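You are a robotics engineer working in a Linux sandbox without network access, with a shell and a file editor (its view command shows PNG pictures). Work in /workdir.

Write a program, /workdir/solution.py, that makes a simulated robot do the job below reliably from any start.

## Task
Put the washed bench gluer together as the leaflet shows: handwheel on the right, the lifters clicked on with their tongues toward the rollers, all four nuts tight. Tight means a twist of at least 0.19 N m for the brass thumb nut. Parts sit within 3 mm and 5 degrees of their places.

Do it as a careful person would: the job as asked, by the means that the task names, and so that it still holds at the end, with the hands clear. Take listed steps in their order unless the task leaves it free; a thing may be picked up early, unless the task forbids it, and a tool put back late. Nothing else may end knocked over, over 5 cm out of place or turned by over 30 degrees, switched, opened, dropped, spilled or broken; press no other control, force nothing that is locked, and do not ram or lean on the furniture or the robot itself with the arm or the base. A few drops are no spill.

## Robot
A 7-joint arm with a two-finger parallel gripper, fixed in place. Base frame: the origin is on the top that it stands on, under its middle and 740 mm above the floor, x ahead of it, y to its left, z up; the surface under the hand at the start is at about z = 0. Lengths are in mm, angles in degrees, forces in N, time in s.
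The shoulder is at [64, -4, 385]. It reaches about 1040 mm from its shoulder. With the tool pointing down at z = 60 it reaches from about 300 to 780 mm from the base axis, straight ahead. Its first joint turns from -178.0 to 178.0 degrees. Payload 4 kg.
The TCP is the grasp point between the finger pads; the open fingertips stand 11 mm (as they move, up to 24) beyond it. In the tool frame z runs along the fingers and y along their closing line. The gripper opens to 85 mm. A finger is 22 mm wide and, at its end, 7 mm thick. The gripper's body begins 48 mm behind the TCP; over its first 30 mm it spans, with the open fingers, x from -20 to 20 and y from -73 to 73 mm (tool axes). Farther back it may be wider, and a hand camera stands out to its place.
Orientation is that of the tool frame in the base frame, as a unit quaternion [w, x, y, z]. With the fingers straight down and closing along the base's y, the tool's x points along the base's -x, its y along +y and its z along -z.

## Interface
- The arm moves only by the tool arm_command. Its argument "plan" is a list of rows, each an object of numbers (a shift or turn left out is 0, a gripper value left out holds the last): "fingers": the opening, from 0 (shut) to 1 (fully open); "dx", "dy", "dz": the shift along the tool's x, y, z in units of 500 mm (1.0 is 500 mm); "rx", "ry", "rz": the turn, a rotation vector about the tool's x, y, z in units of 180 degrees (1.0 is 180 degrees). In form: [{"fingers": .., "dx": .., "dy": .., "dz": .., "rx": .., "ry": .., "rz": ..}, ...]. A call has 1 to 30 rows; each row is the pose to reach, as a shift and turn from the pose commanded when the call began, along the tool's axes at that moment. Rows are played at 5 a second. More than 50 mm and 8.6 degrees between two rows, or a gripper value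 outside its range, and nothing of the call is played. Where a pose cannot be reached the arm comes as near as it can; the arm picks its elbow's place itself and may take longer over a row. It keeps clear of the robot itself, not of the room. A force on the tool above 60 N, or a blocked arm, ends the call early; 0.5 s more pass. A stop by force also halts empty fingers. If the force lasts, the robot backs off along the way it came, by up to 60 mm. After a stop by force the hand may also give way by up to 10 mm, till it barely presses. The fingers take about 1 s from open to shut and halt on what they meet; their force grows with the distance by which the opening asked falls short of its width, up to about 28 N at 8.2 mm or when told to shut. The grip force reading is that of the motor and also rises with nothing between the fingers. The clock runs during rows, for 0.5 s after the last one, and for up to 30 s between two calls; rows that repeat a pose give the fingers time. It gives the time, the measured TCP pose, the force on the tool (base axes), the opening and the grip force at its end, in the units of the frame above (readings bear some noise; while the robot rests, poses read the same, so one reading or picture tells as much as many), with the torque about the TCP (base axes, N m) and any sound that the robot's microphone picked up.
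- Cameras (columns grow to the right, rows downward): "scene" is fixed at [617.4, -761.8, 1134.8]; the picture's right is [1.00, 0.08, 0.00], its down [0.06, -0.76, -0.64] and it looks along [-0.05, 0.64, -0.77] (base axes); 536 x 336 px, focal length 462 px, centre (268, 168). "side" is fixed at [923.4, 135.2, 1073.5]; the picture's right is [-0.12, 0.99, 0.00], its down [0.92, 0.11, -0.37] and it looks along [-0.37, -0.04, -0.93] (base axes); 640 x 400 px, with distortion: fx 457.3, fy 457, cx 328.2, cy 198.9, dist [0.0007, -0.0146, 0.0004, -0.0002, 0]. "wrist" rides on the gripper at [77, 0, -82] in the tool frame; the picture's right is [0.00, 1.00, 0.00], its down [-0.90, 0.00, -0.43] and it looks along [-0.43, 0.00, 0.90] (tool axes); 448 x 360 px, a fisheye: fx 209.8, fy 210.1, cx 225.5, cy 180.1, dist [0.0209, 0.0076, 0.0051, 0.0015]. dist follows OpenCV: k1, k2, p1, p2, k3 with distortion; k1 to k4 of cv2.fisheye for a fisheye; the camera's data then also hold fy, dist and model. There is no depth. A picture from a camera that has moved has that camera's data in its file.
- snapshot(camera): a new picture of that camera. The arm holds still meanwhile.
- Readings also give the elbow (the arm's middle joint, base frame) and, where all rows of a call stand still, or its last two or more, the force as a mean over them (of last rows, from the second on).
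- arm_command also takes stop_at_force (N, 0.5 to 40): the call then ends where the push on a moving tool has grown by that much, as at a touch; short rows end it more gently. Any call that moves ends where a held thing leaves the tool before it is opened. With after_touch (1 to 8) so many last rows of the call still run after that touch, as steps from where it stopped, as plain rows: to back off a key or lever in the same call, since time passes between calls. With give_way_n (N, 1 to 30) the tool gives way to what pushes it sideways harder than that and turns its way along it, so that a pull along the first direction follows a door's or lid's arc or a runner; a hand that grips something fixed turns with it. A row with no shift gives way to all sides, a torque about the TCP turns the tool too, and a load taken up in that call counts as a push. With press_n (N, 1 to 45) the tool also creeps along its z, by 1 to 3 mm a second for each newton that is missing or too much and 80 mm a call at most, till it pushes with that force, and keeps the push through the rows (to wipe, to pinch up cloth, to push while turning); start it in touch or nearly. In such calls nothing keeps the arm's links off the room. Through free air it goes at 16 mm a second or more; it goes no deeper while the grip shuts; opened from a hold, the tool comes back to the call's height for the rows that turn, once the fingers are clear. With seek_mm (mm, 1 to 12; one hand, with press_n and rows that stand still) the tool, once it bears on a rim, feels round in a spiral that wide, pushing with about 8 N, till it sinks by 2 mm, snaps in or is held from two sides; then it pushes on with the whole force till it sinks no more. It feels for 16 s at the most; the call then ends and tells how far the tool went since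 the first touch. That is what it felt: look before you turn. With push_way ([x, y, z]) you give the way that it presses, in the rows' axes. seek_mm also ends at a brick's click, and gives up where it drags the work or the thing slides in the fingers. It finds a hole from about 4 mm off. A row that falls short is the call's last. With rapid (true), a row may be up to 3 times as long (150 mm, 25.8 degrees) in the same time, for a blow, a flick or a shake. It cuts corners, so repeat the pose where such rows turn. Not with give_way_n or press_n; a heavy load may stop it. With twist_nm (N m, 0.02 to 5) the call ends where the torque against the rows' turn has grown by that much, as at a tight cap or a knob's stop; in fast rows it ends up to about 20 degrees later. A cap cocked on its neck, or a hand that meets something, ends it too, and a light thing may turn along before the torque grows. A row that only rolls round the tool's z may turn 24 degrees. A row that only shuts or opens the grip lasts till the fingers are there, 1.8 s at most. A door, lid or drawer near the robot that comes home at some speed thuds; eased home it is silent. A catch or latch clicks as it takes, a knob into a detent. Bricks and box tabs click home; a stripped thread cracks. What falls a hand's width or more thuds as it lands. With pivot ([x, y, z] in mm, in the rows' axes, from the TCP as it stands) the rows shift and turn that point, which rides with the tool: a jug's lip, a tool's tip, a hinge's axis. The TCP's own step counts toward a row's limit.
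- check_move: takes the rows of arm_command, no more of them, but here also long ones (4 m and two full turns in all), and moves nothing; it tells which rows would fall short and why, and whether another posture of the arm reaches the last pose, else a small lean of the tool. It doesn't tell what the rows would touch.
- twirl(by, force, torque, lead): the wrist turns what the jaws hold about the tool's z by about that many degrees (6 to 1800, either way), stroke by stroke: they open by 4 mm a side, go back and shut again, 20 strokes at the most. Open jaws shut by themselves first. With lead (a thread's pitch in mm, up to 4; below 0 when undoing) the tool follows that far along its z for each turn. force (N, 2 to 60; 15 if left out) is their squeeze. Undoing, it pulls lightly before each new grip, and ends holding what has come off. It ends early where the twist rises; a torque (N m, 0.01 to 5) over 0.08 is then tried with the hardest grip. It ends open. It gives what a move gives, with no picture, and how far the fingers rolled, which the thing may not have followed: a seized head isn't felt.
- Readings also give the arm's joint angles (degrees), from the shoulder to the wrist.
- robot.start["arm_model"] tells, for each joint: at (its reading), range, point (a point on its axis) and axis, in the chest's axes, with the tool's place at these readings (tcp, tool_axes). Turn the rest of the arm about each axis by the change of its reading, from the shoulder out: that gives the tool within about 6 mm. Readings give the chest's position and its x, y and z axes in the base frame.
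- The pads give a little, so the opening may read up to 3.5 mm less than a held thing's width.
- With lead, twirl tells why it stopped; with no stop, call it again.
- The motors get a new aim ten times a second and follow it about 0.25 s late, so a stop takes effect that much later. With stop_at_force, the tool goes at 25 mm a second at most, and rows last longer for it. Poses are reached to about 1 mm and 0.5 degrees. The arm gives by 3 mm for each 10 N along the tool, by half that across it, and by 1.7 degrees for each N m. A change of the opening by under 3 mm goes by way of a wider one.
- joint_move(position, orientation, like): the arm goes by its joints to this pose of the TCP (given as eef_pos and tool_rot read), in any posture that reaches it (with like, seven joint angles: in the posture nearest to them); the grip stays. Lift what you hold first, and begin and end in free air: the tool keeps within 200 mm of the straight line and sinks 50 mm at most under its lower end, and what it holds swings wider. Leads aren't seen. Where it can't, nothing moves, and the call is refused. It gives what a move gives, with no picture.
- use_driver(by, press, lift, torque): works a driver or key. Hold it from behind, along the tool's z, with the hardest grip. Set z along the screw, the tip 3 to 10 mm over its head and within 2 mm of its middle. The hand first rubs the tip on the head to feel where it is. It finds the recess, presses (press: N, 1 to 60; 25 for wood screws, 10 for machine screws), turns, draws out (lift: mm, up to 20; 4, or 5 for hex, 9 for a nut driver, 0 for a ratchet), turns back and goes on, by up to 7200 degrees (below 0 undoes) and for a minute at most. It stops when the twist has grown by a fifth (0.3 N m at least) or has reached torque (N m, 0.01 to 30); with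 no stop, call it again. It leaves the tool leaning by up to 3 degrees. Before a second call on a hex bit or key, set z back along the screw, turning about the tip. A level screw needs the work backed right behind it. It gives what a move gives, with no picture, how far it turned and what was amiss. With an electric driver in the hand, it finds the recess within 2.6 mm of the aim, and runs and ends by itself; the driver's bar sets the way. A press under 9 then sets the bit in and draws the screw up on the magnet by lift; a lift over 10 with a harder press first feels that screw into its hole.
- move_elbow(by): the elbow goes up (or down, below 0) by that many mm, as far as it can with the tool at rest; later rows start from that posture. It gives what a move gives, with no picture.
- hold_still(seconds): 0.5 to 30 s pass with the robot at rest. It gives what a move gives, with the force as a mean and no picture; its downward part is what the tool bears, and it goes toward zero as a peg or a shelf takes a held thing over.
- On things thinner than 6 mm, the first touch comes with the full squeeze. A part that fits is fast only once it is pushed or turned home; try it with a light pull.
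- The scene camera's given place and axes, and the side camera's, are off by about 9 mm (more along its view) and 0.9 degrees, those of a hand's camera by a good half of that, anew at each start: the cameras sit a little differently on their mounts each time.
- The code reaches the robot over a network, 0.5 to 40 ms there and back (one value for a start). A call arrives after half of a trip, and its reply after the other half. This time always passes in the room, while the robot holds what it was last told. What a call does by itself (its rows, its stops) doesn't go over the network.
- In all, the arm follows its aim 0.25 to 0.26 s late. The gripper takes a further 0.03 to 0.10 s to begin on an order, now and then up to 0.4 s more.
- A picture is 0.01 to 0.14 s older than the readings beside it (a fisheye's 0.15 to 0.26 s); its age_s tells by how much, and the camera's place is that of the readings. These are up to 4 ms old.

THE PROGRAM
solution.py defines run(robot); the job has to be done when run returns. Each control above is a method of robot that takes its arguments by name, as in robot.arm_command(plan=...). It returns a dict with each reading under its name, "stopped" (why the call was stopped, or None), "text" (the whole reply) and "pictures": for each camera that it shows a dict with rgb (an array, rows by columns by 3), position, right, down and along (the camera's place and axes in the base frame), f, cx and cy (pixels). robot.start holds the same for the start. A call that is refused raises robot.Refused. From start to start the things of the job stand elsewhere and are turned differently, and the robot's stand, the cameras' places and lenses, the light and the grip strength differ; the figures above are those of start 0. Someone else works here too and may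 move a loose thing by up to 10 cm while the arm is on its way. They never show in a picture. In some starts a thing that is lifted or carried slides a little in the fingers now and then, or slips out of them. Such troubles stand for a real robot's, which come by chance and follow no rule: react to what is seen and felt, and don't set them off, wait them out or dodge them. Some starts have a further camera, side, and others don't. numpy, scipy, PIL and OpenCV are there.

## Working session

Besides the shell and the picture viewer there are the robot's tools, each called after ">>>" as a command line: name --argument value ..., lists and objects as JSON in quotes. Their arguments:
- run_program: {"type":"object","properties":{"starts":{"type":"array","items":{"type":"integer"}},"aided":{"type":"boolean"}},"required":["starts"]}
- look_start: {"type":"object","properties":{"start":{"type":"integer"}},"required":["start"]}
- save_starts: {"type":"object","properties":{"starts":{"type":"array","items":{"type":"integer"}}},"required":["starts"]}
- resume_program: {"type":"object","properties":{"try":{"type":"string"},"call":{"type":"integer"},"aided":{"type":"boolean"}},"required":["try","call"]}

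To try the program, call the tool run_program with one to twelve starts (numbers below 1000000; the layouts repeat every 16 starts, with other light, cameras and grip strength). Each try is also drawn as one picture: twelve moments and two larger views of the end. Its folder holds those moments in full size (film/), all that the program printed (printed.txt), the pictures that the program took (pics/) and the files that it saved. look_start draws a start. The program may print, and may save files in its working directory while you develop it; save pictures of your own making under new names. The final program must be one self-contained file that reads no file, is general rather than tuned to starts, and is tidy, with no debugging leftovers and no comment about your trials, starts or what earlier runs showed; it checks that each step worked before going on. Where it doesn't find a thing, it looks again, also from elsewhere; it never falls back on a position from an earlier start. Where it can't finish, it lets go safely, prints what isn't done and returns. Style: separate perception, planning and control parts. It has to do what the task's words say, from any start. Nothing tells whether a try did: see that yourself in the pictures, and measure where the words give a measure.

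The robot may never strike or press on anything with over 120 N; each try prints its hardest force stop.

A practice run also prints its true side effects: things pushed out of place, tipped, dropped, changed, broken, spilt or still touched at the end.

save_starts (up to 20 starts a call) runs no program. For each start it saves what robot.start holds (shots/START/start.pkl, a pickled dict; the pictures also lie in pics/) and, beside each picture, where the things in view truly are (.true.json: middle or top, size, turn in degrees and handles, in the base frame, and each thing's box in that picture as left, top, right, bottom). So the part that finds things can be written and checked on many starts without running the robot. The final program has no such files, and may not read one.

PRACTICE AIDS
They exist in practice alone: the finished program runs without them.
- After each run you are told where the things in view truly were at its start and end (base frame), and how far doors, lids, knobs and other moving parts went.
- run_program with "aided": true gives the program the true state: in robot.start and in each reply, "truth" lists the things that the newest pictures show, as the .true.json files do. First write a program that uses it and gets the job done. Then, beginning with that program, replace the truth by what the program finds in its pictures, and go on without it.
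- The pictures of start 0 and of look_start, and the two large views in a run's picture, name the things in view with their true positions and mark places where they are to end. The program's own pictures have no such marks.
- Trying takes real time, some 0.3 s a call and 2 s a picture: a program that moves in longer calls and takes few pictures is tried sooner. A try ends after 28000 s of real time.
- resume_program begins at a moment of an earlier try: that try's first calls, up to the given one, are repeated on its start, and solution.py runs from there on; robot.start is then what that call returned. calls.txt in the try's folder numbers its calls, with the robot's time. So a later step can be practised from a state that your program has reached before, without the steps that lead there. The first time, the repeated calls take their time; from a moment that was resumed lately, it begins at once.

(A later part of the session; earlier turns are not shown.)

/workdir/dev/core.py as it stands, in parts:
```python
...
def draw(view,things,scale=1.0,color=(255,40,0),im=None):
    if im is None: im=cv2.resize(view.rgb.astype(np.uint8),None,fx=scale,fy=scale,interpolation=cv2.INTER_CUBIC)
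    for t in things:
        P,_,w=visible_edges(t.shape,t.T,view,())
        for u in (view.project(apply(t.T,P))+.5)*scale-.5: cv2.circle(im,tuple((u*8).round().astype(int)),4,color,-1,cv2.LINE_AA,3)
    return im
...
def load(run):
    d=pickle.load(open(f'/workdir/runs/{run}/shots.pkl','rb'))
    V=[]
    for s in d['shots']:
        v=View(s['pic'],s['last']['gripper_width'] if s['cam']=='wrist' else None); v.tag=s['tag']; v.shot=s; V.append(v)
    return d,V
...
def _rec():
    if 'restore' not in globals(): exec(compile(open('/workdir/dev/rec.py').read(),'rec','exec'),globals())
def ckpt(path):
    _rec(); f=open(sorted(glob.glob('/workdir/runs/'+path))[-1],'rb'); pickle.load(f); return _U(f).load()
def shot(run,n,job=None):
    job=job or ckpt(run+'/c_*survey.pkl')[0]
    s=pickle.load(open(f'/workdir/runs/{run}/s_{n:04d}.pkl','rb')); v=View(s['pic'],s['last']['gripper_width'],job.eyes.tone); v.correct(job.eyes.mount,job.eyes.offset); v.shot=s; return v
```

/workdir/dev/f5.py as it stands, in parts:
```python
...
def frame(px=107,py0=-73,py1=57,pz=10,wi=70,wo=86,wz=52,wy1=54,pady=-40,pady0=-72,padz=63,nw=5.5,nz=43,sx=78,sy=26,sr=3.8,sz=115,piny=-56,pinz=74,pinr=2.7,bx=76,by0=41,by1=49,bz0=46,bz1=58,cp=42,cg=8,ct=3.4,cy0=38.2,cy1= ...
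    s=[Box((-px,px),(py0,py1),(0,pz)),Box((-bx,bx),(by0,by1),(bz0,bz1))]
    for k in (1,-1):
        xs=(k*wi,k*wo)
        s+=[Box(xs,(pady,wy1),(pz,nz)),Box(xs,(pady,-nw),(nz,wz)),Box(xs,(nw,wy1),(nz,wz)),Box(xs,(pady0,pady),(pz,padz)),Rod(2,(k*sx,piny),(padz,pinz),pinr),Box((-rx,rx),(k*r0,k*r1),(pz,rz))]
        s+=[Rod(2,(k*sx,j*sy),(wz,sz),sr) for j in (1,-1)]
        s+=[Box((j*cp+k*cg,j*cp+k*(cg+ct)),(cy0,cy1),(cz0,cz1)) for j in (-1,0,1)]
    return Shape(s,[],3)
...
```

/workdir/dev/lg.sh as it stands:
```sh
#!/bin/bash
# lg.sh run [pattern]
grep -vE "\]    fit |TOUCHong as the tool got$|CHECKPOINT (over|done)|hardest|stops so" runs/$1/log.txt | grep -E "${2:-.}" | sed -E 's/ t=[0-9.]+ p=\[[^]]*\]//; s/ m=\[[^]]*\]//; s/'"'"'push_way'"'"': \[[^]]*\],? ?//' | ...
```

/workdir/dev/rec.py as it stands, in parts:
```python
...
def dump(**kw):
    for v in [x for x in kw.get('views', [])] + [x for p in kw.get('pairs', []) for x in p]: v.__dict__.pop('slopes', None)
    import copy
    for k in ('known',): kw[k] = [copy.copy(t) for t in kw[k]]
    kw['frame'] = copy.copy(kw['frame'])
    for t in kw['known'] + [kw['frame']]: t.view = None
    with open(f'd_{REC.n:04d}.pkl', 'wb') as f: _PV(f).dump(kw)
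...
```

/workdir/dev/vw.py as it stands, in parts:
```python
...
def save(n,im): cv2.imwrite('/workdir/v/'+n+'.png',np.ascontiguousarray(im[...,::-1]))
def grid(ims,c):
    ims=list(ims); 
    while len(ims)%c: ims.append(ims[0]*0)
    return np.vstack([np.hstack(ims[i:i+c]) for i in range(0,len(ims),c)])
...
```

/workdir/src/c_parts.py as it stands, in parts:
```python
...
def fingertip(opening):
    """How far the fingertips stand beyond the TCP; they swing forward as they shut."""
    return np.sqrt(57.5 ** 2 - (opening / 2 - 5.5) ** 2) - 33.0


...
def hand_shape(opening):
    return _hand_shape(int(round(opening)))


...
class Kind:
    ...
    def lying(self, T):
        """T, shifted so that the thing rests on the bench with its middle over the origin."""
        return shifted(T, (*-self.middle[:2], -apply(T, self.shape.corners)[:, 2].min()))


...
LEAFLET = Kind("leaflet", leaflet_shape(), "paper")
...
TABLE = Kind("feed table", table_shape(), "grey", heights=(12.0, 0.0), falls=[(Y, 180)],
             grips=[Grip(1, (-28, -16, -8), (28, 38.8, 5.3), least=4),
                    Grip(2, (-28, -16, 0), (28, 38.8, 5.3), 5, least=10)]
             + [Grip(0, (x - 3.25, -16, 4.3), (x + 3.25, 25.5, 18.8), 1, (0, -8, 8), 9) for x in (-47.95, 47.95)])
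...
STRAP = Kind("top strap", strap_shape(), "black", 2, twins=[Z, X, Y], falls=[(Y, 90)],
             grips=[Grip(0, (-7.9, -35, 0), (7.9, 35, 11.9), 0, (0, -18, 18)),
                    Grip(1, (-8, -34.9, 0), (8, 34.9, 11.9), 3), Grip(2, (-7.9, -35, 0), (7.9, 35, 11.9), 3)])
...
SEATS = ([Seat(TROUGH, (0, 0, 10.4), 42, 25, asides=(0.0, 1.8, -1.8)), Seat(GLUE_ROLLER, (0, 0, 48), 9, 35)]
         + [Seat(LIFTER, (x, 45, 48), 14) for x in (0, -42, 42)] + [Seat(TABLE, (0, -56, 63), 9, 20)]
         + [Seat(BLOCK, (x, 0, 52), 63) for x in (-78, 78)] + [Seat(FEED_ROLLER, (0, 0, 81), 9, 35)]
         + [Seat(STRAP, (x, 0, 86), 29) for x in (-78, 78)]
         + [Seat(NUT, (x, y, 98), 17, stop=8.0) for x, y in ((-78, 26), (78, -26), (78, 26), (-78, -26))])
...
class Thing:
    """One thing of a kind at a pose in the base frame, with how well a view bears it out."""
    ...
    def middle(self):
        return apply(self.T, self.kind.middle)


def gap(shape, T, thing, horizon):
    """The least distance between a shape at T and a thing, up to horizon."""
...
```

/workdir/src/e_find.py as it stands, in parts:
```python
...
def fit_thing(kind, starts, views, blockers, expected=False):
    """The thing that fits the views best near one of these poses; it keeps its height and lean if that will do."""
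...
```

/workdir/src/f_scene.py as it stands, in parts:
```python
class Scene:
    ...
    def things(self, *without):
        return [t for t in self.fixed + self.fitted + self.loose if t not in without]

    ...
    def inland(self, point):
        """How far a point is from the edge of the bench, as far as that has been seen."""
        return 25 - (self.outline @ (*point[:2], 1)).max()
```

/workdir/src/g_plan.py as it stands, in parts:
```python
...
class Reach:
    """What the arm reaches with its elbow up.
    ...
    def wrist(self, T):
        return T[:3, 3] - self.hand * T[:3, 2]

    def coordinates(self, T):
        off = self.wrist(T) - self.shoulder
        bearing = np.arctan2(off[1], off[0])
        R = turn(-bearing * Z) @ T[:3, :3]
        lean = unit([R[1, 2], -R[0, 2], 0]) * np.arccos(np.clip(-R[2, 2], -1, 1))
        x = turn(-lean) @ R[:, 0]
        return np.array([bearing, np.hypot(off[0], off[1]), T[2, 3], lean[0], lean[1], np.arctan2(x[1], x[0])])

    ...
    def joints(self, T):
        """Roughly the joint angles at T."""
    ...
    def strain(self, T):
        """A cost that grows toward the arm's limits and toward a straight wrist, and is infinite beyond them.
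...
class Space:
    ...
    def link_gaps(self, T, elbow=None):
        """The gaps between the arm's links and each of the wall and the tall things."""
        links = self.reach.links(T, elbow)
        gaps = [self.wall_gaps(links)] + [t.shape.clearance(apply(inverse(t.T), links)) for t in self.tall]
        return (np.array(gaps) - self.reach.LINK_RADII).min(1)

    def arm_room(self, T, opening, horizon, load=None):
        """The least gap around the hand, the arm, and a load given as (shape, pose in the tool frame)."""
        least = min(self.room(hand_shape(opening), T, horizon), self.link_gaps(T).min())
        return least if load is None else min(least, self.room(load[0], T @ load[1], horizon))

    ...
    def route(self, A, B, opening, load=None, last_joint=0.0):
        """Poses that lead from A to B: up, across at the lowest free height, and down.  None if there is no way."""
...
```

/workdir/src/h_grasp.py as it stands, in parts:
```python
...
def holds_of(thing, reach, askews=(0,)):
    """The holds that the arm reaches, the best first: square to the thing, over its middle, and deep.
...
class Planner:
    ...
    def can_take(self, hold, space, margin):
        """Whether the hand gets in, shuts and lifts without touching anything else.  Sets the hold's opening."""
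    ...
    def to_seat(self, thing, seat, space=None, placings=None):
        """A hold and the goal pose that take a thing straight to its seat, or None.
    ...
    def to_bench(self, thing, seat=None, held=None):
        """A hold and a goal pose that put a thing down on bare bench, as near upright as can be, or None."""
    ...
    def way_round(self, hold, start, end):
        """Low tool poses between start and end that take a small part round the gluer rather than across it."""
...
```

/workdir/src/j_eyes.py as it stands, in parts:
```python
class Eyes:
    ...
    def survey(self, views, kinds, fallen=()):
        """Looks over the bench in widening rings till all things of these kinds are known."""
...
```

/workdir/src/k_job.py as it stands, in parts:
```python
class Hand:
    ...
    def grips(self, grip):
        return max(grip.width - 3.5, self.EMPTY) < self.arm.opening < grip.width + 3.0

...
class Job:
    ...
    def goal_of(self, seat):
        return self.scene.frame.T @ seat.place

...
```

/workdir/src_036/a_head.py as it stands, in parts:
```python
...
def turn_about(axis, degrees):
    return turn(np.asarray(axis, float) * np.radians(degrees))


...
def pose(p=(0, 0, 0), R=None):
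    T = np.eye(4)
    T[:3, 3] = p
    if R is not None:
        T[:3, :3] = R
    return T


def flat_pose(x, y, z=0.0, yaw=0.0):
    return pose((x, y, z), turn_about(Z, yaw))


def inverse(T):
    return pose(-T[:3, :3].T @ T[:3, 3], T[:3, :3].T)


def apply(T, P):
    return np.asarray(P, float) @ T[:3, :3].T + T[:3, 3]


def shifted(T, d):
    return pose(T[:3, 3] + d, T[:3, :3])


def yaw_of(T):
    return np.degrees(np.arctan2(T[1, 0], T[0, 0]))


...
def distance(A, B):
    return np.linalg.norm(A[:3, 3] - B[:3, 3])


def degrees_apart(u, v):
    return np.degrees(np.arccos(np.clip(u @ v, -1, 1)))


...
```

```bash
cd /workdir; for s in 41 45 46 49 51; do echo == $s; dev/lg.sh 037_start$s 'TROUBLE|search|found|REFUSED|check:|way out|left|slid' 170; done; echo == 48;  dev/lg.sh 037_start48 'TROUBLE|search|found|put down|hover|confirm|left|slid|done' 200 | tail -50
```

```text
== 41
   [303] arm_comm 14 {} f=[-1.2, -1.4, 0.1] w=0.0 q7=48 heard: thud | stopped in row 12: the held thing left the tool; the commanded pose is now the measured one
[303] TROUBLE the arm stopped on its way: stopped in row 12: the held thing left the tool; the commanded pose is now the measured one
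Trying again, as the arm stopped on its way: stopped in row 12: the held thing left the tool; the commanded pose is now the measured one.
== 45
== 46
   [611] arm_comm 15 {} f=[-0.6, 0.1, 0.5] w=0.0 q7=-36 stopped in row 7: the held thing left the tool; the commanded pose is now the measured one
[611] TROUBLE the arm stopped on its way: stopped in row 7: the held thing left the tool; the commanded pose is now the measured one
Trying again, as the arm stopped on its way: stopped in row 7: the held thing left the tool; the commanded pose is now the measured one.
[630] TROUBLE the thumb nut is not in the fingers as it was taken
   [632] arm_comm 20 {'stop_at_force': 15.0} f=[0.3, 0.6, 0.3] w=0.0 q7=25 stopped in row 1: the held thing left the tool; the commanded pose is now the measured one
   [944] arm_comm 6 {} f=[0.0, 0.1, 0.2] w=0.0 q7=-24 stopped in row 6: the held thing left the tool; the commanded pose is now the measured one
[946] TROUBLE the thumb nut is not in the fingers as it was taken
== 49
[314] way out [  0. -12.  45.]
== 51
[305] way out [ 0. 12. 45.]
== 48
[83] hover glue trough [ 303.87 -152.05   14.2 ] moved 0.57 0.54 score 0.78
[109] confirm 0.88 rise 2.59 1.63
[125] hover glue roller [297.67  31.96  24.91] moved 0.47 0.01 score 0.81
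[148] confirm 0.85 rise 0.27 0.32
[163] hover sheet lifter [541.79  95.18  12.  ] moved 0.05 0.23 score 0.91
[193] confirm 0.92 rise 1.82 0.45
[207] hover sheet lifter [436.89 -10.16  12.12] moved 0.25 0.1 score 0.93
[238] confirm 0.93 rise 0.95 0.78
[253] hover sheet lifter [751.74 163.94  11.99] moved 0.49 0.07 score 0.85
[280] confirm 0.89 rise 0.96 0.88
[296] hover feed table [626.02 447.04  21.21] moved 0.23 0.29 score 0.79
[320] confirm 0.81 rise 0.3 0.6
[334] hover bearing block [667.72 143.37  17.02] moved 0.4 0.41 score 0.89
[363] confirm 0.74 rise -0.64 0.44
[378] hover bearing block [716.14 260.2   17.05] moved 0.13 0.42 score 0.9
   [391] arm_comm 10 {} f=[1.3, 0.1, 0.9] w=0.1 q7=-65 stopped in row 2: the held thing left the tool; the commanded pose is now the measured one
[391] TROUBLE the arm stopped on its way: stopped in row 2: the held thing left the tool; the commanded pose is now the measured one
Trying again, as the arm stopped on its way: stopped in row 2: the held thing left the tool; the commanded pose is now the measured one.
[399] confirm 0.0 rise -0.08 0.16
[404] confirm 0.0 rise 0.16 1.18
[409] confirm 0.05 rise -1.72 1.48
[414] hover bearing block [580.77 305.92  16.94] moved 0.45 0.22 score 0.92
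[440] confirm 0.72 rise -0.34 1.01
[456] hover feed roller [235.51  68.43  23.88] moved 0.75 0.22 score 0.84
[479] confirm 0.75 rise 0.71 0.24
[493] hover top strap [587.72  67.19   5.97] moved 0.48 0.79 score 0.9
   [504] arm_comm 15 {} f=[0.1, 0.2, -0.6] w=0.2 q7=36 heard: thud | stopped in row 15: the held thing left the tool; the commanded pose is now the measured one
[504] TROUBLE the arm stopped on its way: stopped in row 15: the held thing left the tool; the commanded pose is now the measured one
Trying again, as the arm stopped on its way: stopped in row 15: the held thing left the tool; the commanded pose is now the measured one.
[516] hover top strap [546.34  72.34   7.81] moved 0.38 0.22 score 0.79
[531] put down at 0.7 [ 0.4 -0.3  0.5] eased 35.0 [0. 0. 1.]
[538] hover top strap [437.84 -25.94   5.94] moved 2.46 1.49 score 0.87
[567] confirm 0.82 rise 4.24 0.95
[571] confirm 0.81 rise 1.02 1.34
[586] hover top strap [774.72 415.39   5.89] moved 1.56 0.02 score 0.9
[602] put down at 1.74 [ 0.7 -0.9  1.3] eased 0.0 [0. 0. 1.]
[609] hover top strap [438.18 -30.     5.9 ] moved 1.66 0.04 score 0.82
   [620] arm_comm 15 {} f=[0.4, 0.3, 0.1] w=0.0 q7=22 heard: thud | stopped in row 15: the held thing left the tool; the commanded pose is now the measured one
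[620] TROUBLE the arm stopped on its way: stopped in row 15: the held thing left the tool; the commanded pose is now the measured one
Trying again, as the arm stopped on its way: stopped in row 15: the held thing left the tool; the commanded pose is now the measured one.
[632] TROUBLE the fingers cannot get at the top strap
[636] TROUBLE the fingers cannot get at the top strap
[706] TROUBLE the fingers cannot get at the top strap
[769] TROUBLE the fingers cannot get at the top strap
[832] TROUBLE the fingers cannot get at the top strap
[895] TROUBLE the fingers cannot get at the top strap
    log("TROUBLE", trouble)
    if TROUBLES[0] > TROUBLES[1]: raise RuntimeError(f'gave up: {a}')
RuntimeError: gave up: ('TROUBLE', Trouble('the fingers cannot get at the top strap'))
```

```bash
cd /workdir/dev; cat t34.py; ls ../runs/037_start48/c_* | tail -4; ls ../runs/037_start48/s_06[2-3]*; cat m.py; ../dev/lg.sh ../runs/037_start48 2>/dev/null; sed -n '/^\[609\]/,/^\[637\]/p' ../runs/037_start48/log.txt | cut -c1-220 | grep -v "  fit"
```

```text
from t33 import *
import collections
job,t,d=loaded(sorted(glob.glob('/workdir/runs/'+sys.argv[1]))[0]); pl=job.planner; sc=job.scene; space=pl.space(t)
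print([(x.kind.name,round(x.score,2),round(gap(t.shape,t.T,x,60),1)) for x in space.things if gap(t.shape,t.T,x,60)<60])
H=holds_of(t,pl.reach); print(len(H)); c=collections.Counter()
for h in H:
    T=h.tool; w=h.grip.width
    gaps={x.kind.name:gap(hand_shape(w),T,x,4.0) for x in space.things}; gaps['bench']=apply(T,hand_shape(w).corners)[:,2].min(); lg=space.link_gaps(T); gaps['link']=lg.min()
    bad=tuple(k for k,g in gaps.items() if g<1.2)
    c[(t.kind.grips.index(h.grip),bad,not bad and pl.can_take(h,space,1.2))]+=1
for k,n in sorted(c.items()): print(k,n)
../runs/037_start48/c_0469_over8.pkl
../runs/037_start48/c_0480_done8.pkl
../runs/037_start48/c_0555_over9.pkl
../runs/037_start48/c_0572_done9.pkl
../runs/037_start48/s_0627.pkl
../runs/037_start48/s_0632.pkl
../runs/037_start48/s_0636.pkl
import sys,glob,cv2,numpy as np
fs=[f for a in sys.argv[2:] for f in sorted(glob.glob('/workdir/runs/'+a))]
c=int(sys.argv[1]); ims=[cv2.imread(f) for f in fs]; h,w=ims[0].shape[:2]; k=min(1,1400/c/w); ims=[cv2.resize(i,(int(w*k),int(h*k)),interpolation=cv2.INTER_AREA) for i in ims]
while len(ims)%c: ims.append(ims[0]*0)
cv2.imwrite('/workdir/v/a.png',np.vstack([np.hstack(ims[i:i+c]) for i in range(0,len(ims),c)]))
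[609] hover top strap [438.18 -30.     5.9 ] moved 1.66 0.04 score 0.82
[615] grip 69.8 69.8 off [ 0.08  0.3  -0.57] force 20.9
[618] held 0.89 w 69.8 force [ 0.6 -0.2 -1.4]
   [620] arm_comm 15 {} t=870.4 p=[329.3, 163.4, 105.1] f=[0.4, 0.3, 0.1] m=[-0.01, 0.03, 0.0] w=0.0 q7=22 heard: thud | stopped in row 15: the held thing left the tool; the commanded pose is now the measured one
[620] TROUBLE the arm stopped on its way: stopped in row 15: the held thing left the tool; the commanded pose is now the measured one
Trying again, as the arm stopped on its way: stopped in row 15: the held thing left the tool; the commanded pose is now the measured one.
[624] elbow 21 21 miss 3.24 off 90.87 room [278.22 183.96 161.21] q [ 16.  47. -22. 116.  28.  35.  98.]
[630] elbow 9 9 miss 2.82 off 26.0 room [257.09 155.78 163.59] q [ 18.  32.  -7. 130.  12.  19. 136.]
[632] TROUBLE the fingers cannot get at the top strap
Trying again, as the fingers cannot get at the top strap.
[634] elbow 1 1 miss 1.56 off 28.33 room [258.33 156.74 163.76] q [ 17.  32.  -8. 129.  12.  19. 136.]
[636] TROUBLE the fingers cannot get at the top strap
Trying again, as the fingers cannot get at the top strap.
[639] elbow 32 41 miss 8.12 off 114.02 room [113.73  51.28 173.77] q [ 80.  26.  53. 137. -39.  33. -17.]
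[641] elbow 9 9 miss 0.98 off 54.75 room [158.9   69.99 187.27] q [ 72.  17.  34. 138. -20.  29. -92.]
[645] elbow 11 11 miss 5.23 off 112.75 room [220.06 125.64 186.85] q [ 42.  35.  40. 125. -28.  43. -88.]
[650] elbow 9 9 miss 1.67 off 21.32 room [281.99 175.12 193.11] q [  -1.   32.   10.  118.  -10.   31. -110.]
[654] elbow 18 18 miss 11.8 off 8.29 room [285.08 197.6  126.63] q [  19.   61.    7.   51.   -7.   68. -118.]
[658] elbow 10 10 miss 6.49 off 8.34 room [243.39 159.57 138.85] q [  34.   57.    5.   60.   -5.   63. -120.]
[662] elbow 7 7 miss 13.97 off 4.02 room [245.83 167.43  92.82] q [  35.   73.    4.   26.   -5.   69. -121.]
[666] elbow 12 12 miss 3.3 off 15.9 room [279.73 194.62 115.49] q [ 22.  65.  -4.  50.   3.  40. -73.]
[670] elbow 34 34 miss 11.55 off 10.38 room [294.6  184.76 204.15] q [-38.  27.  -2. 130.   2.  23. -46.]
[674] elbow 7 7 miss 2.72 off 15.42 room [288.91 175.62 202.06] q [-27.  26.  -4. 140.   8.  25. -51.]
[678] elbow 16 16 miss 10.05 off 25.38 room [276.2  184.23 266.99] q [-85.  28.  12. 136.  -9.  28. -33.]
[682] elbow 10 10 miss 5.7 off 9.42 room [290.   191.94 247.72] q [-68.  28.  -1. 127.   2.  25. -24.]
[687] elbow 53 53 miss 10.11 off 5.85 room [267.07 187.83  73.83] q [ 28.  80.   7.  29. -13.  31. -91.]
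[691] elbow 11 11 miss 9.82 off 9.73 room [244.65 167.32  70.41] q [ 35.  80.  -1.  25.  -2.  35. -46.]
[695] elbow 23 23 miss 8.94 off 5.71 room [318.43 220.93 139.06] q [  1.  57.   4.  61.  -4.  63. -45.]
[699] elbow 21 21 miss 5.04 off 19.4 room [232.4  139.4  149.47] q [ 36.  39.  -4. 101.   4.  40. -49.]
[703] elbow 20 20 miss 8.49 off 84.52 room [228.92 137.53 176.69] q [  38.   40.   28.  113.  -23.   45. -125.]
[706] TROUBLE the fingers cannot get at the top strap
Trying again, as the fingers cannot get at the top strap.
[709] elbow 8 8 miss 3.15 off 42.43 room [243.87 144.2  195.68] q [  26.   30.   17.  125.  -11.   38. -107.]
[713] elbow 9 9 miss 4.82 off 47.58 room [276.23 172.26 190.11] q [   6.   33.   19.  118.  -18.   32. -102.]
[717] elbow 18 18 miss 3.8 off 35.1 room [274.54 188.53 128.22] q [  22.   61.   17.   52.  -16.   69. -114.]
[721] elbow 10 10 miss 3.22 off 31.06 room [234.48 151.21 137.31] q [  37.   57.   13.   61.  -12.   64. -115.]
[725] elbow 7 7 miss 10.15 off 13.12 room [238.31 160.39  93.93] q [  37.   72.   13.   28.  -14.   68. -119.]
[729] elbow 12 12 miss 8.08 off 3.18 room [273.67 189.52 114.12] q [ 24.  66.   4.  48.  -8.  41. -67.]
[733] elbow 34 34 miss 8.05 off 11.26 room [290.3  178.26 200.73] q [-30.  26.   7. 131.  -7.  23. -37.]
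[737] elbow 7 7 miss 8.0 off 2.01 room [287.06 172.24 200.82] q [-21.  26.   4. 141.  -1.  25. -41.]
[741] elbow 16 16 miss 13.2 off 51.92 room [283.66 188.59 257.31] q [-77.  28.  21. 137. -16.  29. -26.]
[745] elbow 10 10 miss 6.51 off 13.08 room [292.88 192.55 239.88] q [-62.  28.   7. 127.  -8.  25. -14.]
[750] elbow 54 54 miss 15.16 off 17.61 room [262.49 183.67  69.95] q [ 29.  80.  15.  28. -24.  33. -87.]
[754] elbow 11 11 miss 2.61 off 4.25 room [239.64 163.48  74.52] q [ 37.  79.   7.  26. -12.  35. -42.]
[758] elbow 23 23 miss 18.38 off 30.31 room [313.44 218.57 135.51] q [  4.  58.  13.  59. -12.  64. -40.]
[762] elbow 22 22 miss 4.74 off 5.86 room [221.22 128.91 149.28] q [ 42.  39.   4. 101.  -4.  40. -43.]
[766] elbow 20 20 miss 9.25 off 113.0 room [218.65 128.75 171.51] q [  44.   42.   36.  114.  -30.   48. -118.]
[769] TROUBLE the fingers cannot get at the top strap
Trying again, as the fingers cannot get at the top strap.
[772] elbow 8 8 miss 2.9 off 39.67 room [244.42 144.28 195.89] q [  26.   30.   17.  125.  -11.   38. -107.]
[776] elbow 9 9 miss 3.23 off 49.71 room [275.33 171.47 191.43] q [   7.   33.   20.  118.  -20.   32. -100.]
[780] elbow 18 18 miss 11.88 off 33.37 room [275.33 189.32 125.01] q [  22.   62.   17.   51.  -16.   69. -114.]
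[784] elbow 10 10 miss 2.94 off 32.17 room [233.36 150.31 137.91] q [  38.   57.   14.   61.  -13.   64. -114.]
[788] elbow 7 7 miss 13.69 off 12.86 room [238.73 160.69  91.88] q [  37.   73.   15.   27.  -15.   69. -118.]
[792] elbow 12 12 miss 4.73 off 7.98 room [270.42 186.59 114.63] q [ 25.  65.   5.  49.  -9.  41. -67.]
[796] elbow 34 34 miss 15.44 off 5.29 room [294.17 182.8  199.23] q [-32.  27.   5. 130.  -7.  24. -37.]
[800] elbow 7 7 miss 5.25 off 8.02 room [284.94 169.68 200.99] q [-19.  26.   6. 141.  -2.  25. -41.]
[804] elbow 16 16 miss 5.74 off 47.8 room [283.93 189.88 261.27] q [-78.  29.  20. 136. -15.  30. -25.]
[808] elbow 10 10 miss 4.62 off 15.23 room [293.64 192.91 238.59] q [-62.  28.   7. 127.  -7.  25. -14.]
[813] elbow 53 53 miss 9.84 off 18.0 room [261.86 183.05  71.61] q [ 30.  80.  16.  30. -26.  32. -86.]
[817] elbow 11 11 miss 8.22 off 6.36 room [238.59 164.33  71.43] q [ 37.  80.   9.  26. -14.  35. -42.]
[821] elbow 23 23 miss 15.46 off 28.42 room [314.01 218.87 136.71] q [  5.  58.  14.  60. -14.  64. -40.]
[825] elbow 22 22 miss 6.43 off 10.1 room [219.04 126.83 145.07] q [ 43.  39.   5. 101.  -4.  39. -42.]
[829] elbow 20 20 miss 10.27 off 117.91 room [217.26 127.98 171.46] q [  44.   42.   37.  114.  -31.   48. -117.]
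[832] TROUBLE the fingers cannot get at the top strap
Trying again, as the fingers cannot get at the top strap.
[835] elbow 8 8 miss 5.26 off 7.42 room [258.51 156.41 196.79] q [  17.   30.    5.  124.   -2.   38. -117.]
[839] elbow 9 9 miss 2.07 off 14.83 room [283.56 176.14 192.76] q [  -2.   32.    8.  118.   -8.   31. -112.]
[843] elbow 18 18 miss 6.49 off 9.58 room [284.45 196.96 127.79] q [  18.   61.    6.   52.   -5.   68. -120.]
[847] elbow 10 10 miss 4.78 off 2.52 room [247.87 163.21 137.73] q [  32.   57.    1.   60.   -2.   64. -121.]
[851] elbow 7 7 miss 11.03 off 4.65 room [245.92 167.15  92.73] q [  35.   73.    2.   28.   -3.   68. -122.]
[855] elbow 12 12 miss 5.08 off 20.53 room [281.88 196.73 114.42] q [ 21.  66.  -5.  48.   5.  41. -74.]
[859] elbow 34 34 miss 2.57 off 16.42 room [291.26 182.32 206.63] q [-39.  26.  -4. 129.   5.  24. -50.]
[863] elbow 7 7 miss 7.81 off 18.93 room [290.3  177.26 200.01] q [-28.  27.  -5. 141.   8.  25. -52.]
[867] elbow 16 16 miss 8.43 off 22.32 room [275.14 183.09 266.37] q [-86.  28.  10. 136.  -6.  28. -36.]
[871] elbow 10 10 miss 9.55 off 20.85 room [288.15 191.28 251.72] q [-71.  28.  -4. 127.   5.  26. -27.]
[876] elbow 53 53 miss 10.2 off 1.82 room [268.92 189.25  75.28] q [ 28.  80.   6.  29. -12.  32. -92.]
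[880] elbow 11 11 miss 1.35 off 11.14 room [245.19 167.86  74.01] q [ 35.  79.  -2.  27.  -0.  34. -46.]
[884] elbow 23 23 miss 16.85 off 1.0 room [322.13 224.53 136.75] q [ -0.  57.   2.  59.  -2.  64. -46.]
[888] elbow 22 22 miss 7.09 off 27.4 room [235.1  142.2  148.18] q [ 35.  39.  -7. 101.   7.  40. -52.]
[892] elbow 20 20 miss 10.71 off 74.7 room [233.04 140.81 176.13] q [  36.   40.   25.  113.  -21.   45. -127.]
[895] TROUBLE the fingers cannot get at the top strap
Trying again, as the fingers cannot get at the top strap.
[897] elbow 8 8 miss 2.41 off 32.13 room [247.96 147.5  194.91] q [  24.   30.   14.  125.   -9.   38. -109.]
[901] elbow 9 9 miss 3.64 off 42.19 room [277.05 172.43 190.71] q [   5.   32.   18.  118.  -18.   32. -103.]
[905] elbow 18 18 miss 11.79 off 25.63 room [278.57 192.26 127.23] q [  21.   61.   14.   52.  -14.   68. -115.]
[909] elbow 10 10 miss 4.17 off 26.33 room [235.27 151.94 138.16] q [  37.   57.   12.   61.  -11.   63. -116.]
[913] elbow 7 7 miss 16.77 off 9.11 room [240.58 162.29  90.33] q [  36.   73.   12.   26.  -13.   70. -119.]
[917] elbow 12 12 miss 6.52 off 2.04 room [273.61 189.73 115.06] q [ 24.  65.   3.  49.  -6.  40. -68.]
[921] elbow 34 34 miss 9.41 off 4.31 room [292.87 181.76 201.72] q [-33.  27.   4. 130.  -4.  24. -40.]
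[925] elbow 7 7 miss 8.36 off 4.81 room [287.09 171.79 200.52] q [-21.  26.   4. 141.   0.  24. -42.]
[929] elbow 16 16 miss 4.74 off 42.84 room [281.38 187.47 261.06] q [-80.  28.  18. 137. -14.  29. -28.]
[933] elbow 10 10 miss 5.54 off 4.38 room [291.52 192.01 242.63] q [-64.  28.   4. 127.  -5.  25. -17.]
[938] elbow 53 53 miss 18.83 off 14.33 room [264.43 185.65  72.27] q [ 29.  81.  15.  26. -23.  34. -88.]
[942] elbow 11 11 miss 5.81 off 3.04 room [239.4  164.16  72.33] q [ 37.  79.   7.  26. -12.  35. -42.]
[946] elbow 23 23 miss 12.24 off 23.08 room [314.04 218.26 137.13] q [  3.  57.  11.  60. -10.  64. -41.]
[950] elbow 21 21 miss 11.67 off 4.42 room [222.95 131.01 148.28] q [ 40.  39.   2. 101.  -2.  40. -45.]
[954] elbow 20 20 miss 7.49 off 106.94 room [220.86 130.66 173.43] q [  42.   42.   34.  113.  -29.   47. -119.]
Traceback (most recent call last):
  File "solution.py", line 2326, in place
    goal = self.fetch(seat)
  File "solution.py", line 2197, in fetch
    self.shift(cover or thing, None if cover else seat)
    ~~~~~~~~~~^^^^^^^^^^^^^^^^^^^^^^^^^^^^^^^^^^^^^^^^^
  File "solution.py", line 2208, in shift
    raise Trouble(f"the fingers cannot get at the {thing.kind.name}")
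<run_path>.Trouble: the fingers cannot get at the top strap

During handling of the above exception, another exception occurred:

Traceback (most recent call last):
  File "solution.py", line 2474, in run
    try: end = main(r) or end
               ~~~~^^^
  File "solution.py", line 2521, in run
    job.fit(seat)
    ~~~~~~~^^^^^^
  File "solution.py", line 2345, in fit
    self.place(seat)
    ~~~~~~~~~~^^^^^^
  File "solution.py", line 2331, in place
    log("TROUBLE", trouble)
    ~~~^^^^^^^^^^^^^^^^^^^^
  File "solution.py", line 2407, in log
    if TROUBLES[0] > TROUBLES[1]: raise RuntimeError(f'gave up: {a}')
                                  ^^^^^^^^^^^^^^^^^^^^^^^^^^^^^^^^^^^
RuntimeError: gave up: ('TROUBLE', Trouble('the fingers cannot get at the top strap'))
```

```bash
cd /workdir/dev; cat > t39.py <<'E'
from core import *
import collections
job=ckpt('037_start48/c_*done9.pkl')[0]; pl=job.planner; sc=job.scene
t=[x for x in sc.loose if x.kind is STRAP][0]
v=shot('037_start48',632,job); v2=shot('037_start48',627,job)
t.T=flat_pose(380,123,0,-134); f=fit_thing(STRAP,[t.T],[v,v2],sc.things(t)); print(f.score,f.T[:3,3],yaw_of(f.T)); t.T=f.T
save('a',grid([draw(x,[t]+[y for y in sc.fixed if y.kind is LEAFLET],1.5) for x in (v2,v)],2))
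space=pl.space(t)
print([(x.kind.name,round(x.score,2),round(gap(t.shape,t.T,x,120),1)) for x in space.things if gap(t.shape,t.T,x,120)<120])
for ask in ((0,),(0,-8,8,-16,16,-25,25)):
  H=holds_of(t,pl.reach,ask); print(len(H)); c=collections.Counter()
  for h in H:
    T=h.tool; w=h.grip.width
    gaps={x.kind.name:gap(hand_shape(w),T,x,4.0) for x in space.things}; gaps['bench']=apply(T,hand_shape(w).corners)[:,2].min(); lg=space.link_gaps(T); gaps['link']=lg.min()
    bad=tuple(k[:5] for k,g in gaps.items() if g<0.6)
    c[(t.kind.grips.index(h.grip),round(degrees_apart(T[:3,2],-Z)/10)*10*int(np.sign(T[:3,2]@sc.frame.T[:3,0])),bad,not bad and pl.can_take(h,space,.6))]+=1
  for k,n in sorted(c.items()):
    if len(ask)==1 or len(k[2])<2: print(k,n)
E
python t39.py
```

```text
0.9132545549690816 [380.14 123.26   0.05] -133.8990689518962
[('frame', np.float64(0.76), np.float64(13.1)), ('leaflet', np.float64(0.41), np.float64(85.4)), ('glue trough', 1.0, np.float64(51.4)), ('glue roller', 1.0, np.float64(31.2)), ('sheet lifter', 1.0, np.float64(113.3)), ('sheet lifter', 1.0, np.float64(71.3)), ('feed table', 1.0, np.float64(51.1)), ('bearing block', 1.0, np.float64(40.1)), ('feed roller', 1.0, np.float64(60.7)), ('top strap', 1.0, np.float64(74.1)), ('roller rest', np.float64(0.85), np.float64(22.6))]
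93
(0, -50, ('frame', 'feed '), False) 3
(0, -50, ('frame', 'glue ', 'feed ', 'feed ', 'top s'), False) 3
(0, -50, ('frame', 'glue ', 'feed ', 'top s'), False) 3
(0, -40, ('frame', 'feed ', 'top s'), False) 1
(0, -40, ('frame', 'glue ', 'feed ', 'feed ', 'top s'), False) 6
(0, -40, ('frame', 'glue ', 'feed ', 'top s'), False) 2
(0, -30, ('frame', 'feed ', 'top s'), False) 3
(0, -30, ('frame', 'glue ', 'feed ', 'top s'), False) 3
(0, -30, ('frame', 'glue ', 'top s'), False) 3
(0, -20, ('frame', 'glue ', 'feed ', 'top s'), False) 12
(0, -20, ('frame', 'top s'), False) 6
(0, 0, ('frame', 'glue ', 'feed ', 'top s'), False) 6
(0, 0, ('frame', 'top s'), False) 12
(0, 50, ('frame', 'leafl', 'link'), False) 8
(0, 50, ('leafl', 'link'), False) 1
(1, -50, ('frame', 'glue ', 'glue ', 'feed ', 'feed ', 'top s', 'bench'), False) 2
(1, -50, ('frame', 'glue ', 'glue ', 'sheet', 'feed ', 'feed ', 'top s', 'bench'), False) 1
(1, -40, ('frame', 'glue ', 'glue ', 'sheet', 'feed ', 'feed ', 'top s'), False) 3
(1, -30, ('frame', 'glue ', 'feed ', 'feed '), False) 1
(1, -30, ('frame', 'glue ', 'feed ', 'feed ', 'top s'), False) 2
(1, -20, ('frame', 'feed ', 'top s'), False) 3
(1, -10, ('frame', 'feed ', 'top s'), False) 3
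(1, 0, ('frame',), False) 6
638
(0, -40, ('frame',), False) 2
(0, -30, ('frame',), False) 4
(0, -20, ('frame',), False) 4
(0, 30, ('bench',), False) 7
(0, 40, ('bench',), False) 5
(0, 50, ('bench',), False) 8
(1, 0, ('frame',), False) 6
```

View /workdir/v/a.png

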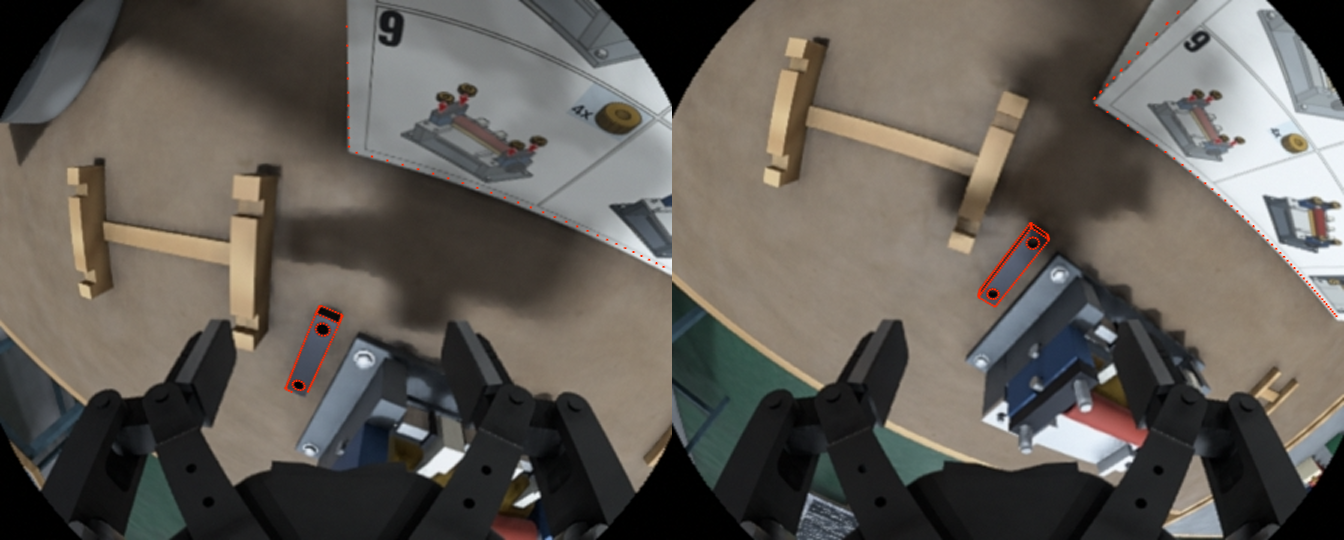

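```bash
cd /workdir/dev; cat > t40.py <<'E'
from core import *
job=ckpt('037_start48/c_*done9.pkl')[0]; pl=job.planner; sc=job.scene; r=pl.reach
t=[x for x in sc.loose if x.kind is STRAP][0]; t.T=flat_pose(380,123,0,-134); space=pl.space(t)
print(r.shoulder,r.upper,r.fore,r.hand)
F=sc.frame.T[:3,:3]
for roll in (0,180):
  for lean in (0,5,10,15,20,30,40):
    R=F@turn_about(Y,-lean)@turn_about(Z,roll)@Reach.DOWN
    T=pose(t.middle,R)@pose(-(fingertip(70)-3)*Z)
    out=[]
    for U in (T,T@pose(-70*Z),shifted(T,45*Z)):
        q=r.joints(U); out.append(f'span {np.linalg.norm(r.wrist(U)-r.shoulder):.0f} sw {q[4]:.0f} b {q[5]:.0f} side {q[5]*np.sin(np.radians(q[4])):.1f} r {q[6]:.0f} s {r.strain(U):.1f}')
    print(roll,lean,round(space.arm_room(T,70,20),1),' | '.join(out))
import pickle
print([ (m) for m in pickle.load(open('/workdir/shots/0/start.pkl','rb'))['arm_model']['range']])
E
python t40.py; cat t30.py
```

```text
[ 60.    0.1 384.7] 420.8417873738301 314.42191399455606 309.5002100160839
0 0 -11.7 span 347 sw -0 b 2 side -0.0 r 24 s 7.2 | span 343 sw -0 b 13 side -0.0 r 24 s 3.9 | span 343 sw -0 b 9 side -0.0 r 24 s 5.2
0 5 -7.2 span 322 sw 17 b -8 side -2.2 r 10 s 9.0 | span 312 sw -33 b 4 side -2.2 r 59 s 6.6 | span 318 sw 85 b -2 side -2.2 r -59 s inf
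0 10 -1.8 span 299 sw 16 b -18 side -4.8 r 13 s inf | span 282 sw 37 b -8 side -4.9 r -7 s inf | span 293 sw 27 b -11 side -4.8 r 2 s inf
0 15 0.2 span 277 sw 16 b -28 side -8.0 r 16 s inf | span 253 sw 26 b -19 side -8.3 r 8 s inf | span 270 sw 22 b -21 side -7.9 r 10 s inf
0 20 -0.6 span 257 sw 18 b -39 side -12.0 r 19 s inf | span 227 sw 24 b -31 side -12.7 r 16 s inf | span 248 sw 22 b -32 side -11.7 r 14 s inf
0 30 -2.1 span 229 sw 23 b -61 side -23.6 r 27 s inf | span 186 sw 27 b -57 side -26.1 r 31 s inf | span 213 sw 25 b -55 side -22.7 r 24 s inf
0 40 -3.4 span 219 sw 32 b -78 side -41.0 r 38 s inf | span 171 sw 37 b -76 side -46.2 r 50 s inf | span 195 sw 32 b -75 side -39.7 r 36 s inf
180 0 -10.6 span 347 sw -0 b 2 side -0.0 r -156 s 9.6 | span 343 sw -0 b 13 side -0.0 r -156 s 6.3 | span 343 sw -0 b 9 side -0.0 r -156 s 7.6
180 5 -2.0 span 322 sw 17 b -8 side -2.2 r -170 s inf | span 312 sw -33 b 4 side -2.2 r -121 s 6.6 | span 318 sw 85 b -2 side -2.2 r -239 s inf
180 10 1.1 span 299 sw 16 b -18 side -4.8 r -167 s inf | span 282 sw 37 b -8 side -4.9 r -187 s inf | span 293 sw 27 b -11 side -4.8 r -178 s inf
180 15 0.2 span 277 sw 16 b -28 side -8.0 r -164 s inf | span 253 sw 26 b -19 side -8.3 r -172 s inf | span 270 sw 22 b -21 side -7.9 r -170 s inf
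180 20 -0.6 span 257 sw 18 b -39 side -12.0 r -161 s inf | span 227 sw 24 b -31 side -12.7 r -164 s inf | span 248 sw 22 b -32 side -11.7 r -166 s inf
180 30 -2.1 span 229 sw 23 b -61 side -23.6 r -153 s inf | span 186 sw 27 b -57 side -26.1 r -149 s inf | span 213 sw 25 b -55 side -22.7 r -156 s inf
180 40 -3.4 span 219 sw 32 b -78 side -41.0 r -142 s inf | span 171 sw 37 b -76 side -46.2 r -130 s inf | span 195 sw 32 b -75 side -39.7 r -144 s inf
[[-175.0, 175.0], [-126.0, 126.0], [-175.0, 175.0], [2.0, 145.0], [-175.0, 175.0], [-117.0, 117.0], [-175.0, 175.0]]
from core import *
# every part moved at random by up to 100 mm: is there a plan?
RUN={0:'032_start16',1:'032_start17',2:'032_start18',3:'033_start35',4:'032_start20',5:'033_start37',6:'029_start6',7:'033_start23',8:'029_start8',9:'033_start25',10:'030_start10',11:'030_start11',12:'030_start12',13:'033_start29',14:'033_start30',15:'023_start15'}
N=int(os.environ.get('N',3))
for l in map(int,sys.argv[1:]):
    job,_=ckpt(RUN[l]+'/c_*survey.pkl'); sc,pl=job.scene,job.planner; rng=np.random.default_rng(l); sc.dropped=set()
    for t in sc.things(): t.missed_from=[]
    out=[]
    for i,seat in enumerate(SEATS):
        kind=seat.kind; ts=[t for t in sc.loose if t.kind is kind]
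        if not ts: out.append(f'{i}:missing'); continue
        t0=min(ts,key=lambda t:(t.score<.7,distance(t.T,job.goal_of(seat)))); sc.loose.remove(t0); res=''
        for k in range(N):
            for _ in range(200):
                a=rng.uniform(0,2*np.pi); p=t0.middle[:2]+rng.uniform(60,100)*np.array([np.cos(a),np.sin(a)])
                t=Thing(kind,flat_pose(*p,0,yaw_of(t0.T)+rng.uniform(-20,20))@kind.lying(kind.lies[0]))
                if sc.inland(t.middle)>25 and all(gap(t.shape,t.T,o,10)>6 for o in sc.things()): break
            else: res+='-'; continue
            sc.loose.append(t); start=t.T; c='X'
            for n in range(3):
                if pl.to_seat(t,seat): c='.123'[n]; break
                ch=pl.to_bench(t,seat)
                if not ch: break
                t.T=ch[1]
            res+=c; sc.loose.remove(t)
            if c=='X': print('   FAIL',l,i,kind.name,start[:3,3],round(yaw_of(start)),'n',n,[(o.kind.name,round(gap(t.shape,start,o,60))) for o in sc.things() if gap(t.shape,start,o,60)<60],flush=True)
        sc.fitted.append(Thing(kind,job.goal_of(seat))); out.append(f'{i}:{res}')
    print(l,*out,flush=True)
```

```bash
cd /workdir/dev; cat > t41.py <<'E'
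from core import *
import core
core._rec()
# parts dropped along their real carrying paths: is there a plan?
RUN={0:'037_start48',1:'037_start49',2:'036_start50',3:'037_start51',4:'034_start36',5:'033_start37',6:'034_start38',7:'036_start39',8:'034_start40',9:'037_start41',10:'036_start42',11:'036_start43',12:'036_start44',13:'037_start45',14:'037_start46',15:'036_start47'}
N=int(os.environ.get('N',4))
def chain(pl,t,seat):
    start=t.T; c='X'
    for n in range(4):
        if pl.to_seat(t,seat): c='.1234'[n]; break
        ch=pl.to_bench(t,seat)
        if not ch: break
        t.T=ch[1]
    t.T=start
    return c,n
def staged(l,i):
    job,_=ckpt(RUN[l]+'/c_*survey.pkl'); sc=job.scene
    for seat in SEATS[:i+1]:
        t0=min([t for t in sc.loose if t.kind is seat.kind],key=lambda t:(t.score<.7,distance(t.T,job.goal_of(seat))),default=None)
        if t0: sc.loose.remove(t0)
        sc.fitted.append(Thing(seat.kind,job.goal_of(seat)))
    sc.fitted.pop()
    return job,t0
if __name__=='__main__':
  for l in map(int,sys.argv[1:]):
    rng=np.random.default_rng(l); out=[]; t1=time.time()
    for i,seat in enumerate(SEATS):
        job,t0=staged(l,i); sc,pl=job.scene,job.planner; kind=seat.kind
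        if not t0: continue
        sc.loose.append(t0); c=pl.to_seat(t0,seat)
        if not c:
            c=pl.to_bench(t0,seat)
            if not c: out.append(f'{i}:none'); continue
            t0.T=c[1]; c=pl.to_seat(t0,seat)
            if not c: out.append(f'{i}:none2'); continue
        h,goal=c; sc.loose.remove(t0); A=shifted(h.tool,45*Z); end=shifted(goal@inverse(h.in_hand),(seat.entry+25)*Z)
        way=[A]+(pl.way_round(h,A,end) if kind.shape.radius<60 else [])+[end]
        path=[A]+[T for a,b in zip(way,way[1:]) for T in pl.space().route(a,b,h.grip.width,h.load,np.degrees(pl.reach.coordinates(a)[5])) or [b]]
        w=np.array([distance(a,b) for a,b in zip(path,path[1:])]); res=''
        for k in range(N):
            T=path[rng.choice(len(w),p=w/w.sum())+1]@h.in_hand; p=apply(T,kind.middle)[:2]+rng.normal(size=2)*20
            lie=0 if rng.random()<.6 or len(kind.lies)==1 or kind is TABLE else rng.integers(1,len(kind.lies))
            yaw=yaw_of(T)+rng.normal()*25; q=apply(inverse(sc.frame.T),(*p,0))
            if abs(q[0])<70 and -60<q[1]<45: res+='g'; continue
            for far in range(0,90,3):
                a=rng.uniform(0,2*np.pi); t=Thing(kind,flat_pose(*(p+far*np.array([np.cos(a),np.sin(a)])),0,yaw)@kind.lying(kind.lies[lie]))
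                if all(gap(t.shape,t.T,o,10)>0.5 for o in sc.things()): break
            else: res+='g'; continue
            if sc.inland(t.middle)<5: res+='f'; continue
            sc.loose.append(t); c,n=chain(pl,t,seat); res+=c; sc.loose.remove(t)
            if c=='X':
                pickle.dump((l,i,t.T),open(f'/tmp/fail_{l}_{i}_{k}.pkl','wb'))
                print('   FAIL',l,i,k,kind.name,'lie',lie,t.middle[:2].round(),apply(inverse(sc.frame.T),t.middle)[:2].round(),'n',n,[(o.kind.name,round(gap(t.shape,t.T,o,60))) for o in sc.things() if gap(t.shape,t.T,o,60)<40],flush=True)
        out.append(f'{i}:{res}')
    print(l,*out,round(time.time()-t1),flush=True)
E
rm -f /tmp/fail_*; (nohup python t41.py 0 2 4 6 8 10 12 14 > /tmp/a.txt 2>&1 &); (nohup python t41.py 1 3 5 7 9 11 13 15 > /tmp/b.txt 2>&1 &); sleep 560; cat /tmp/a.txt /tmp/b.txt
```

```text
0 0:g11. 1:..gg 2:22.2 3:.... 4:22g2 5:g.g. 6:.1.2 7:.... 8:g..g 9:.12. 10:12.2 11:.2.1 12:.... 13:22.. 14:2.12 158
   FAIL 2 8 3 feed roller lie 0 [573. 285.] [-157.   26.] n 0 [('frame', 23), ('leaflet', 36), ('roller rest', 7)]
2 0:.2g. 1:g.gg 2:..11 3:2.g. 4:11g. 5:.... 6:..1g 7:.2.. 8:..gX 9:.2.1 10:211. 11:1.11 12:2222 13:122. 14:1.11 163
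   FAIL 4 2 1 sheet lifter lie 1 [406. 227.] [-37.  84.] n 0 [('frame', 4), ('glue trough', 27), ('glue roller', 33), ('bearing block', 4), ('bearing block', 10)]
   FAIL 4 2 2 sheet lifter lie 2 [411. 238.] [-26.  87.] n 0 [('frame', 7), ('glue trough', 32), ('glue roller', 39), ('bearing block', 5), ('bearing block', 8)]
   FAIL 4 2 3 sheet lifter lie 0 [407. 245.] [-23.  96.] n 0 [('frame', 15), ('glue trough', 39), ('bearing block', 1), ('bearing block', 1)]
   FAIL 4 3 1 sheet lifter lie 0 [415. 210.] [-42.  66.] n 0 [('frame', 4), ('glue trough', 14), ('glue roller', 22), ('sheet lifter', 24), ('bearing block', 5), ('bearing block', 24)]
   FAIL 4 4 2 sheet lifter lie 2 [403. 112.] [-121.    5.] n 0 [('frame', 3), ('glue trough', 31), ('glue roller', 29)]
1 0:3ggg 1:.g.g 2:.211 3:.21. 4:21.2 5:.ggg 6:1.11 7:...2 8:.g.g 9:2221 10:.212 11:1.11 12:222. 13:2... 14:.11. 202
   FAIL 3 10 1 top strap lie 1 [340. -65.] [129.  15.] n 0 [('frame', 2), ('glue trough', 32), ('glue roller', 13), ('bearing block', 36)]
   FAIL 3 10 2 top strap lie 0 [331. -79.] [125.  31.] n 0 [('frame', 2), ('glue roller', 20)]
3 0:...3 1:g1.. 2:...2 3:222. 4:1121 5:...g 6:.12. 7:11.. 8:...g 9:.11. 10:1XX1 11:2.12 12:1..1 13:212. 14:1.21 242
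   FAIL 5 3 1 sheet lifter lie 3 [392. 230.] [-46.  96.] n 3 [('frame', 14), ('glue trough', 36), ('sheet lifter', 38)]
   FAIL 5 3 2 sheet lifter lie 2 [388. 124.] [-122.   24.] n 0 [('frame', 5), ('glue trough', 32), ('glue roller', 31), ('roller rest', 3)]
5 0:g.2g 1:gggg 2:1.2. 3:2XX. 4:.... 5:gggg 6:.... 7:3..1 8:..gg 9:22.. 10:1.11 11:21.2 12:..1. 13:12.. 14:.1.. 104
```

```bash
sleep 570; cat /tmp/a.txt /tmp/b.txt | grep -vE "^( +FAIL )?[0-5] "; pgrep -f t41.py
```

```text
   FAIL 6 9 0 top strap lie 0 [545. 235.] [-130.   76.] n 0 [('frame', 7), ('glue trough', 39), ('roller rest', 2)]
   FAIL 6 9 1 top strap lie 0 [549. 261.] [-134.   49.] n 0 [('frame', 16), ('glue roller', 33), ('roller rest', 2)]
6 0:g1gg 1:g.gg 2:.22. 3:2213 4:.2.1 5:.gg. 6:1..1 7:.2.. 8:gg.. 9:XX.2 10:1.21 11:112. 12:.2.2 13:.2.. 14:11.1 171
8 0:1..g 1:..1g 2:2.11 3:21g1 4:f112 5:ggg. 6:2... 7:.2.. 8:g..g 9:..11 10:121. 11:1.g. 12:.2.2 13:1..2 14:g.12 149
10 0:g122 1:..gg 2:1.12 3:.12. 4:2... 5:..g. 6:.g.. 7:.... 8:..g. 9:.121 10:g1.1 11:2g.. 12:2... 13:12.2 14:.2.. 125
7 0:g12g 1:gg.. 2:2.12 3:g.g1 4:22g. 5:..gg 6:...2 7:2... 8:g... 9:2..1 10:.... 11:11.. 12:12.1 13:.2.2 14:.1.. 188
   FAIL 9 8 0 feed roller lie 0 [573. 296.] [-158.   15.] n 0 [('frame', 8), ('bearing block', 33), ('roller rest', 6)]
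   FAIL 9 10 3 top strap lie 1 [301. 318.] [114.  -9.] n 0 [('frame', 1), ('glue trough', 39), ('glue roller', 12), ('bearing block', 36), ('thumb nut', 19)]
9 0:gg2g 1:gg.g 2:...2 3:.... 4:212. 5:.... 6:2g.. 7:.... 8:X... 9:2.1. 10:.1.X 11:.12. 12:1.1. 13:..11 14:.21g 109
   FAIL 11 2 3 sheet lifter lie 2 [413. 162.] [ 2. 98.] n 0 [('frame', 20), ('bearing block', 15)]
   FAIL 11 10 3 top strap lie 0 [293. 286.] [122. -27.] n 0 [('frame', 5), ('glue roller', 16), ('thumb nut', 4)]
   FAIL 11 11 1 thumb nut lie 0 [319. 189.] [97. 70.] n 0 [('frame', 1), ('glue trough', 31), ('glue roller', 37), ('sheet lifter', 36)]
11 0:.31g 1:g.1. 2:.g.X 3:22.2 4:.22. 5:.g.g 6:.1g. 7:2g.2 8:...g 9:..2g 10:...X 11:1X.2 12:22.1 13:..1. 14:11.1 191
10459
10461
```

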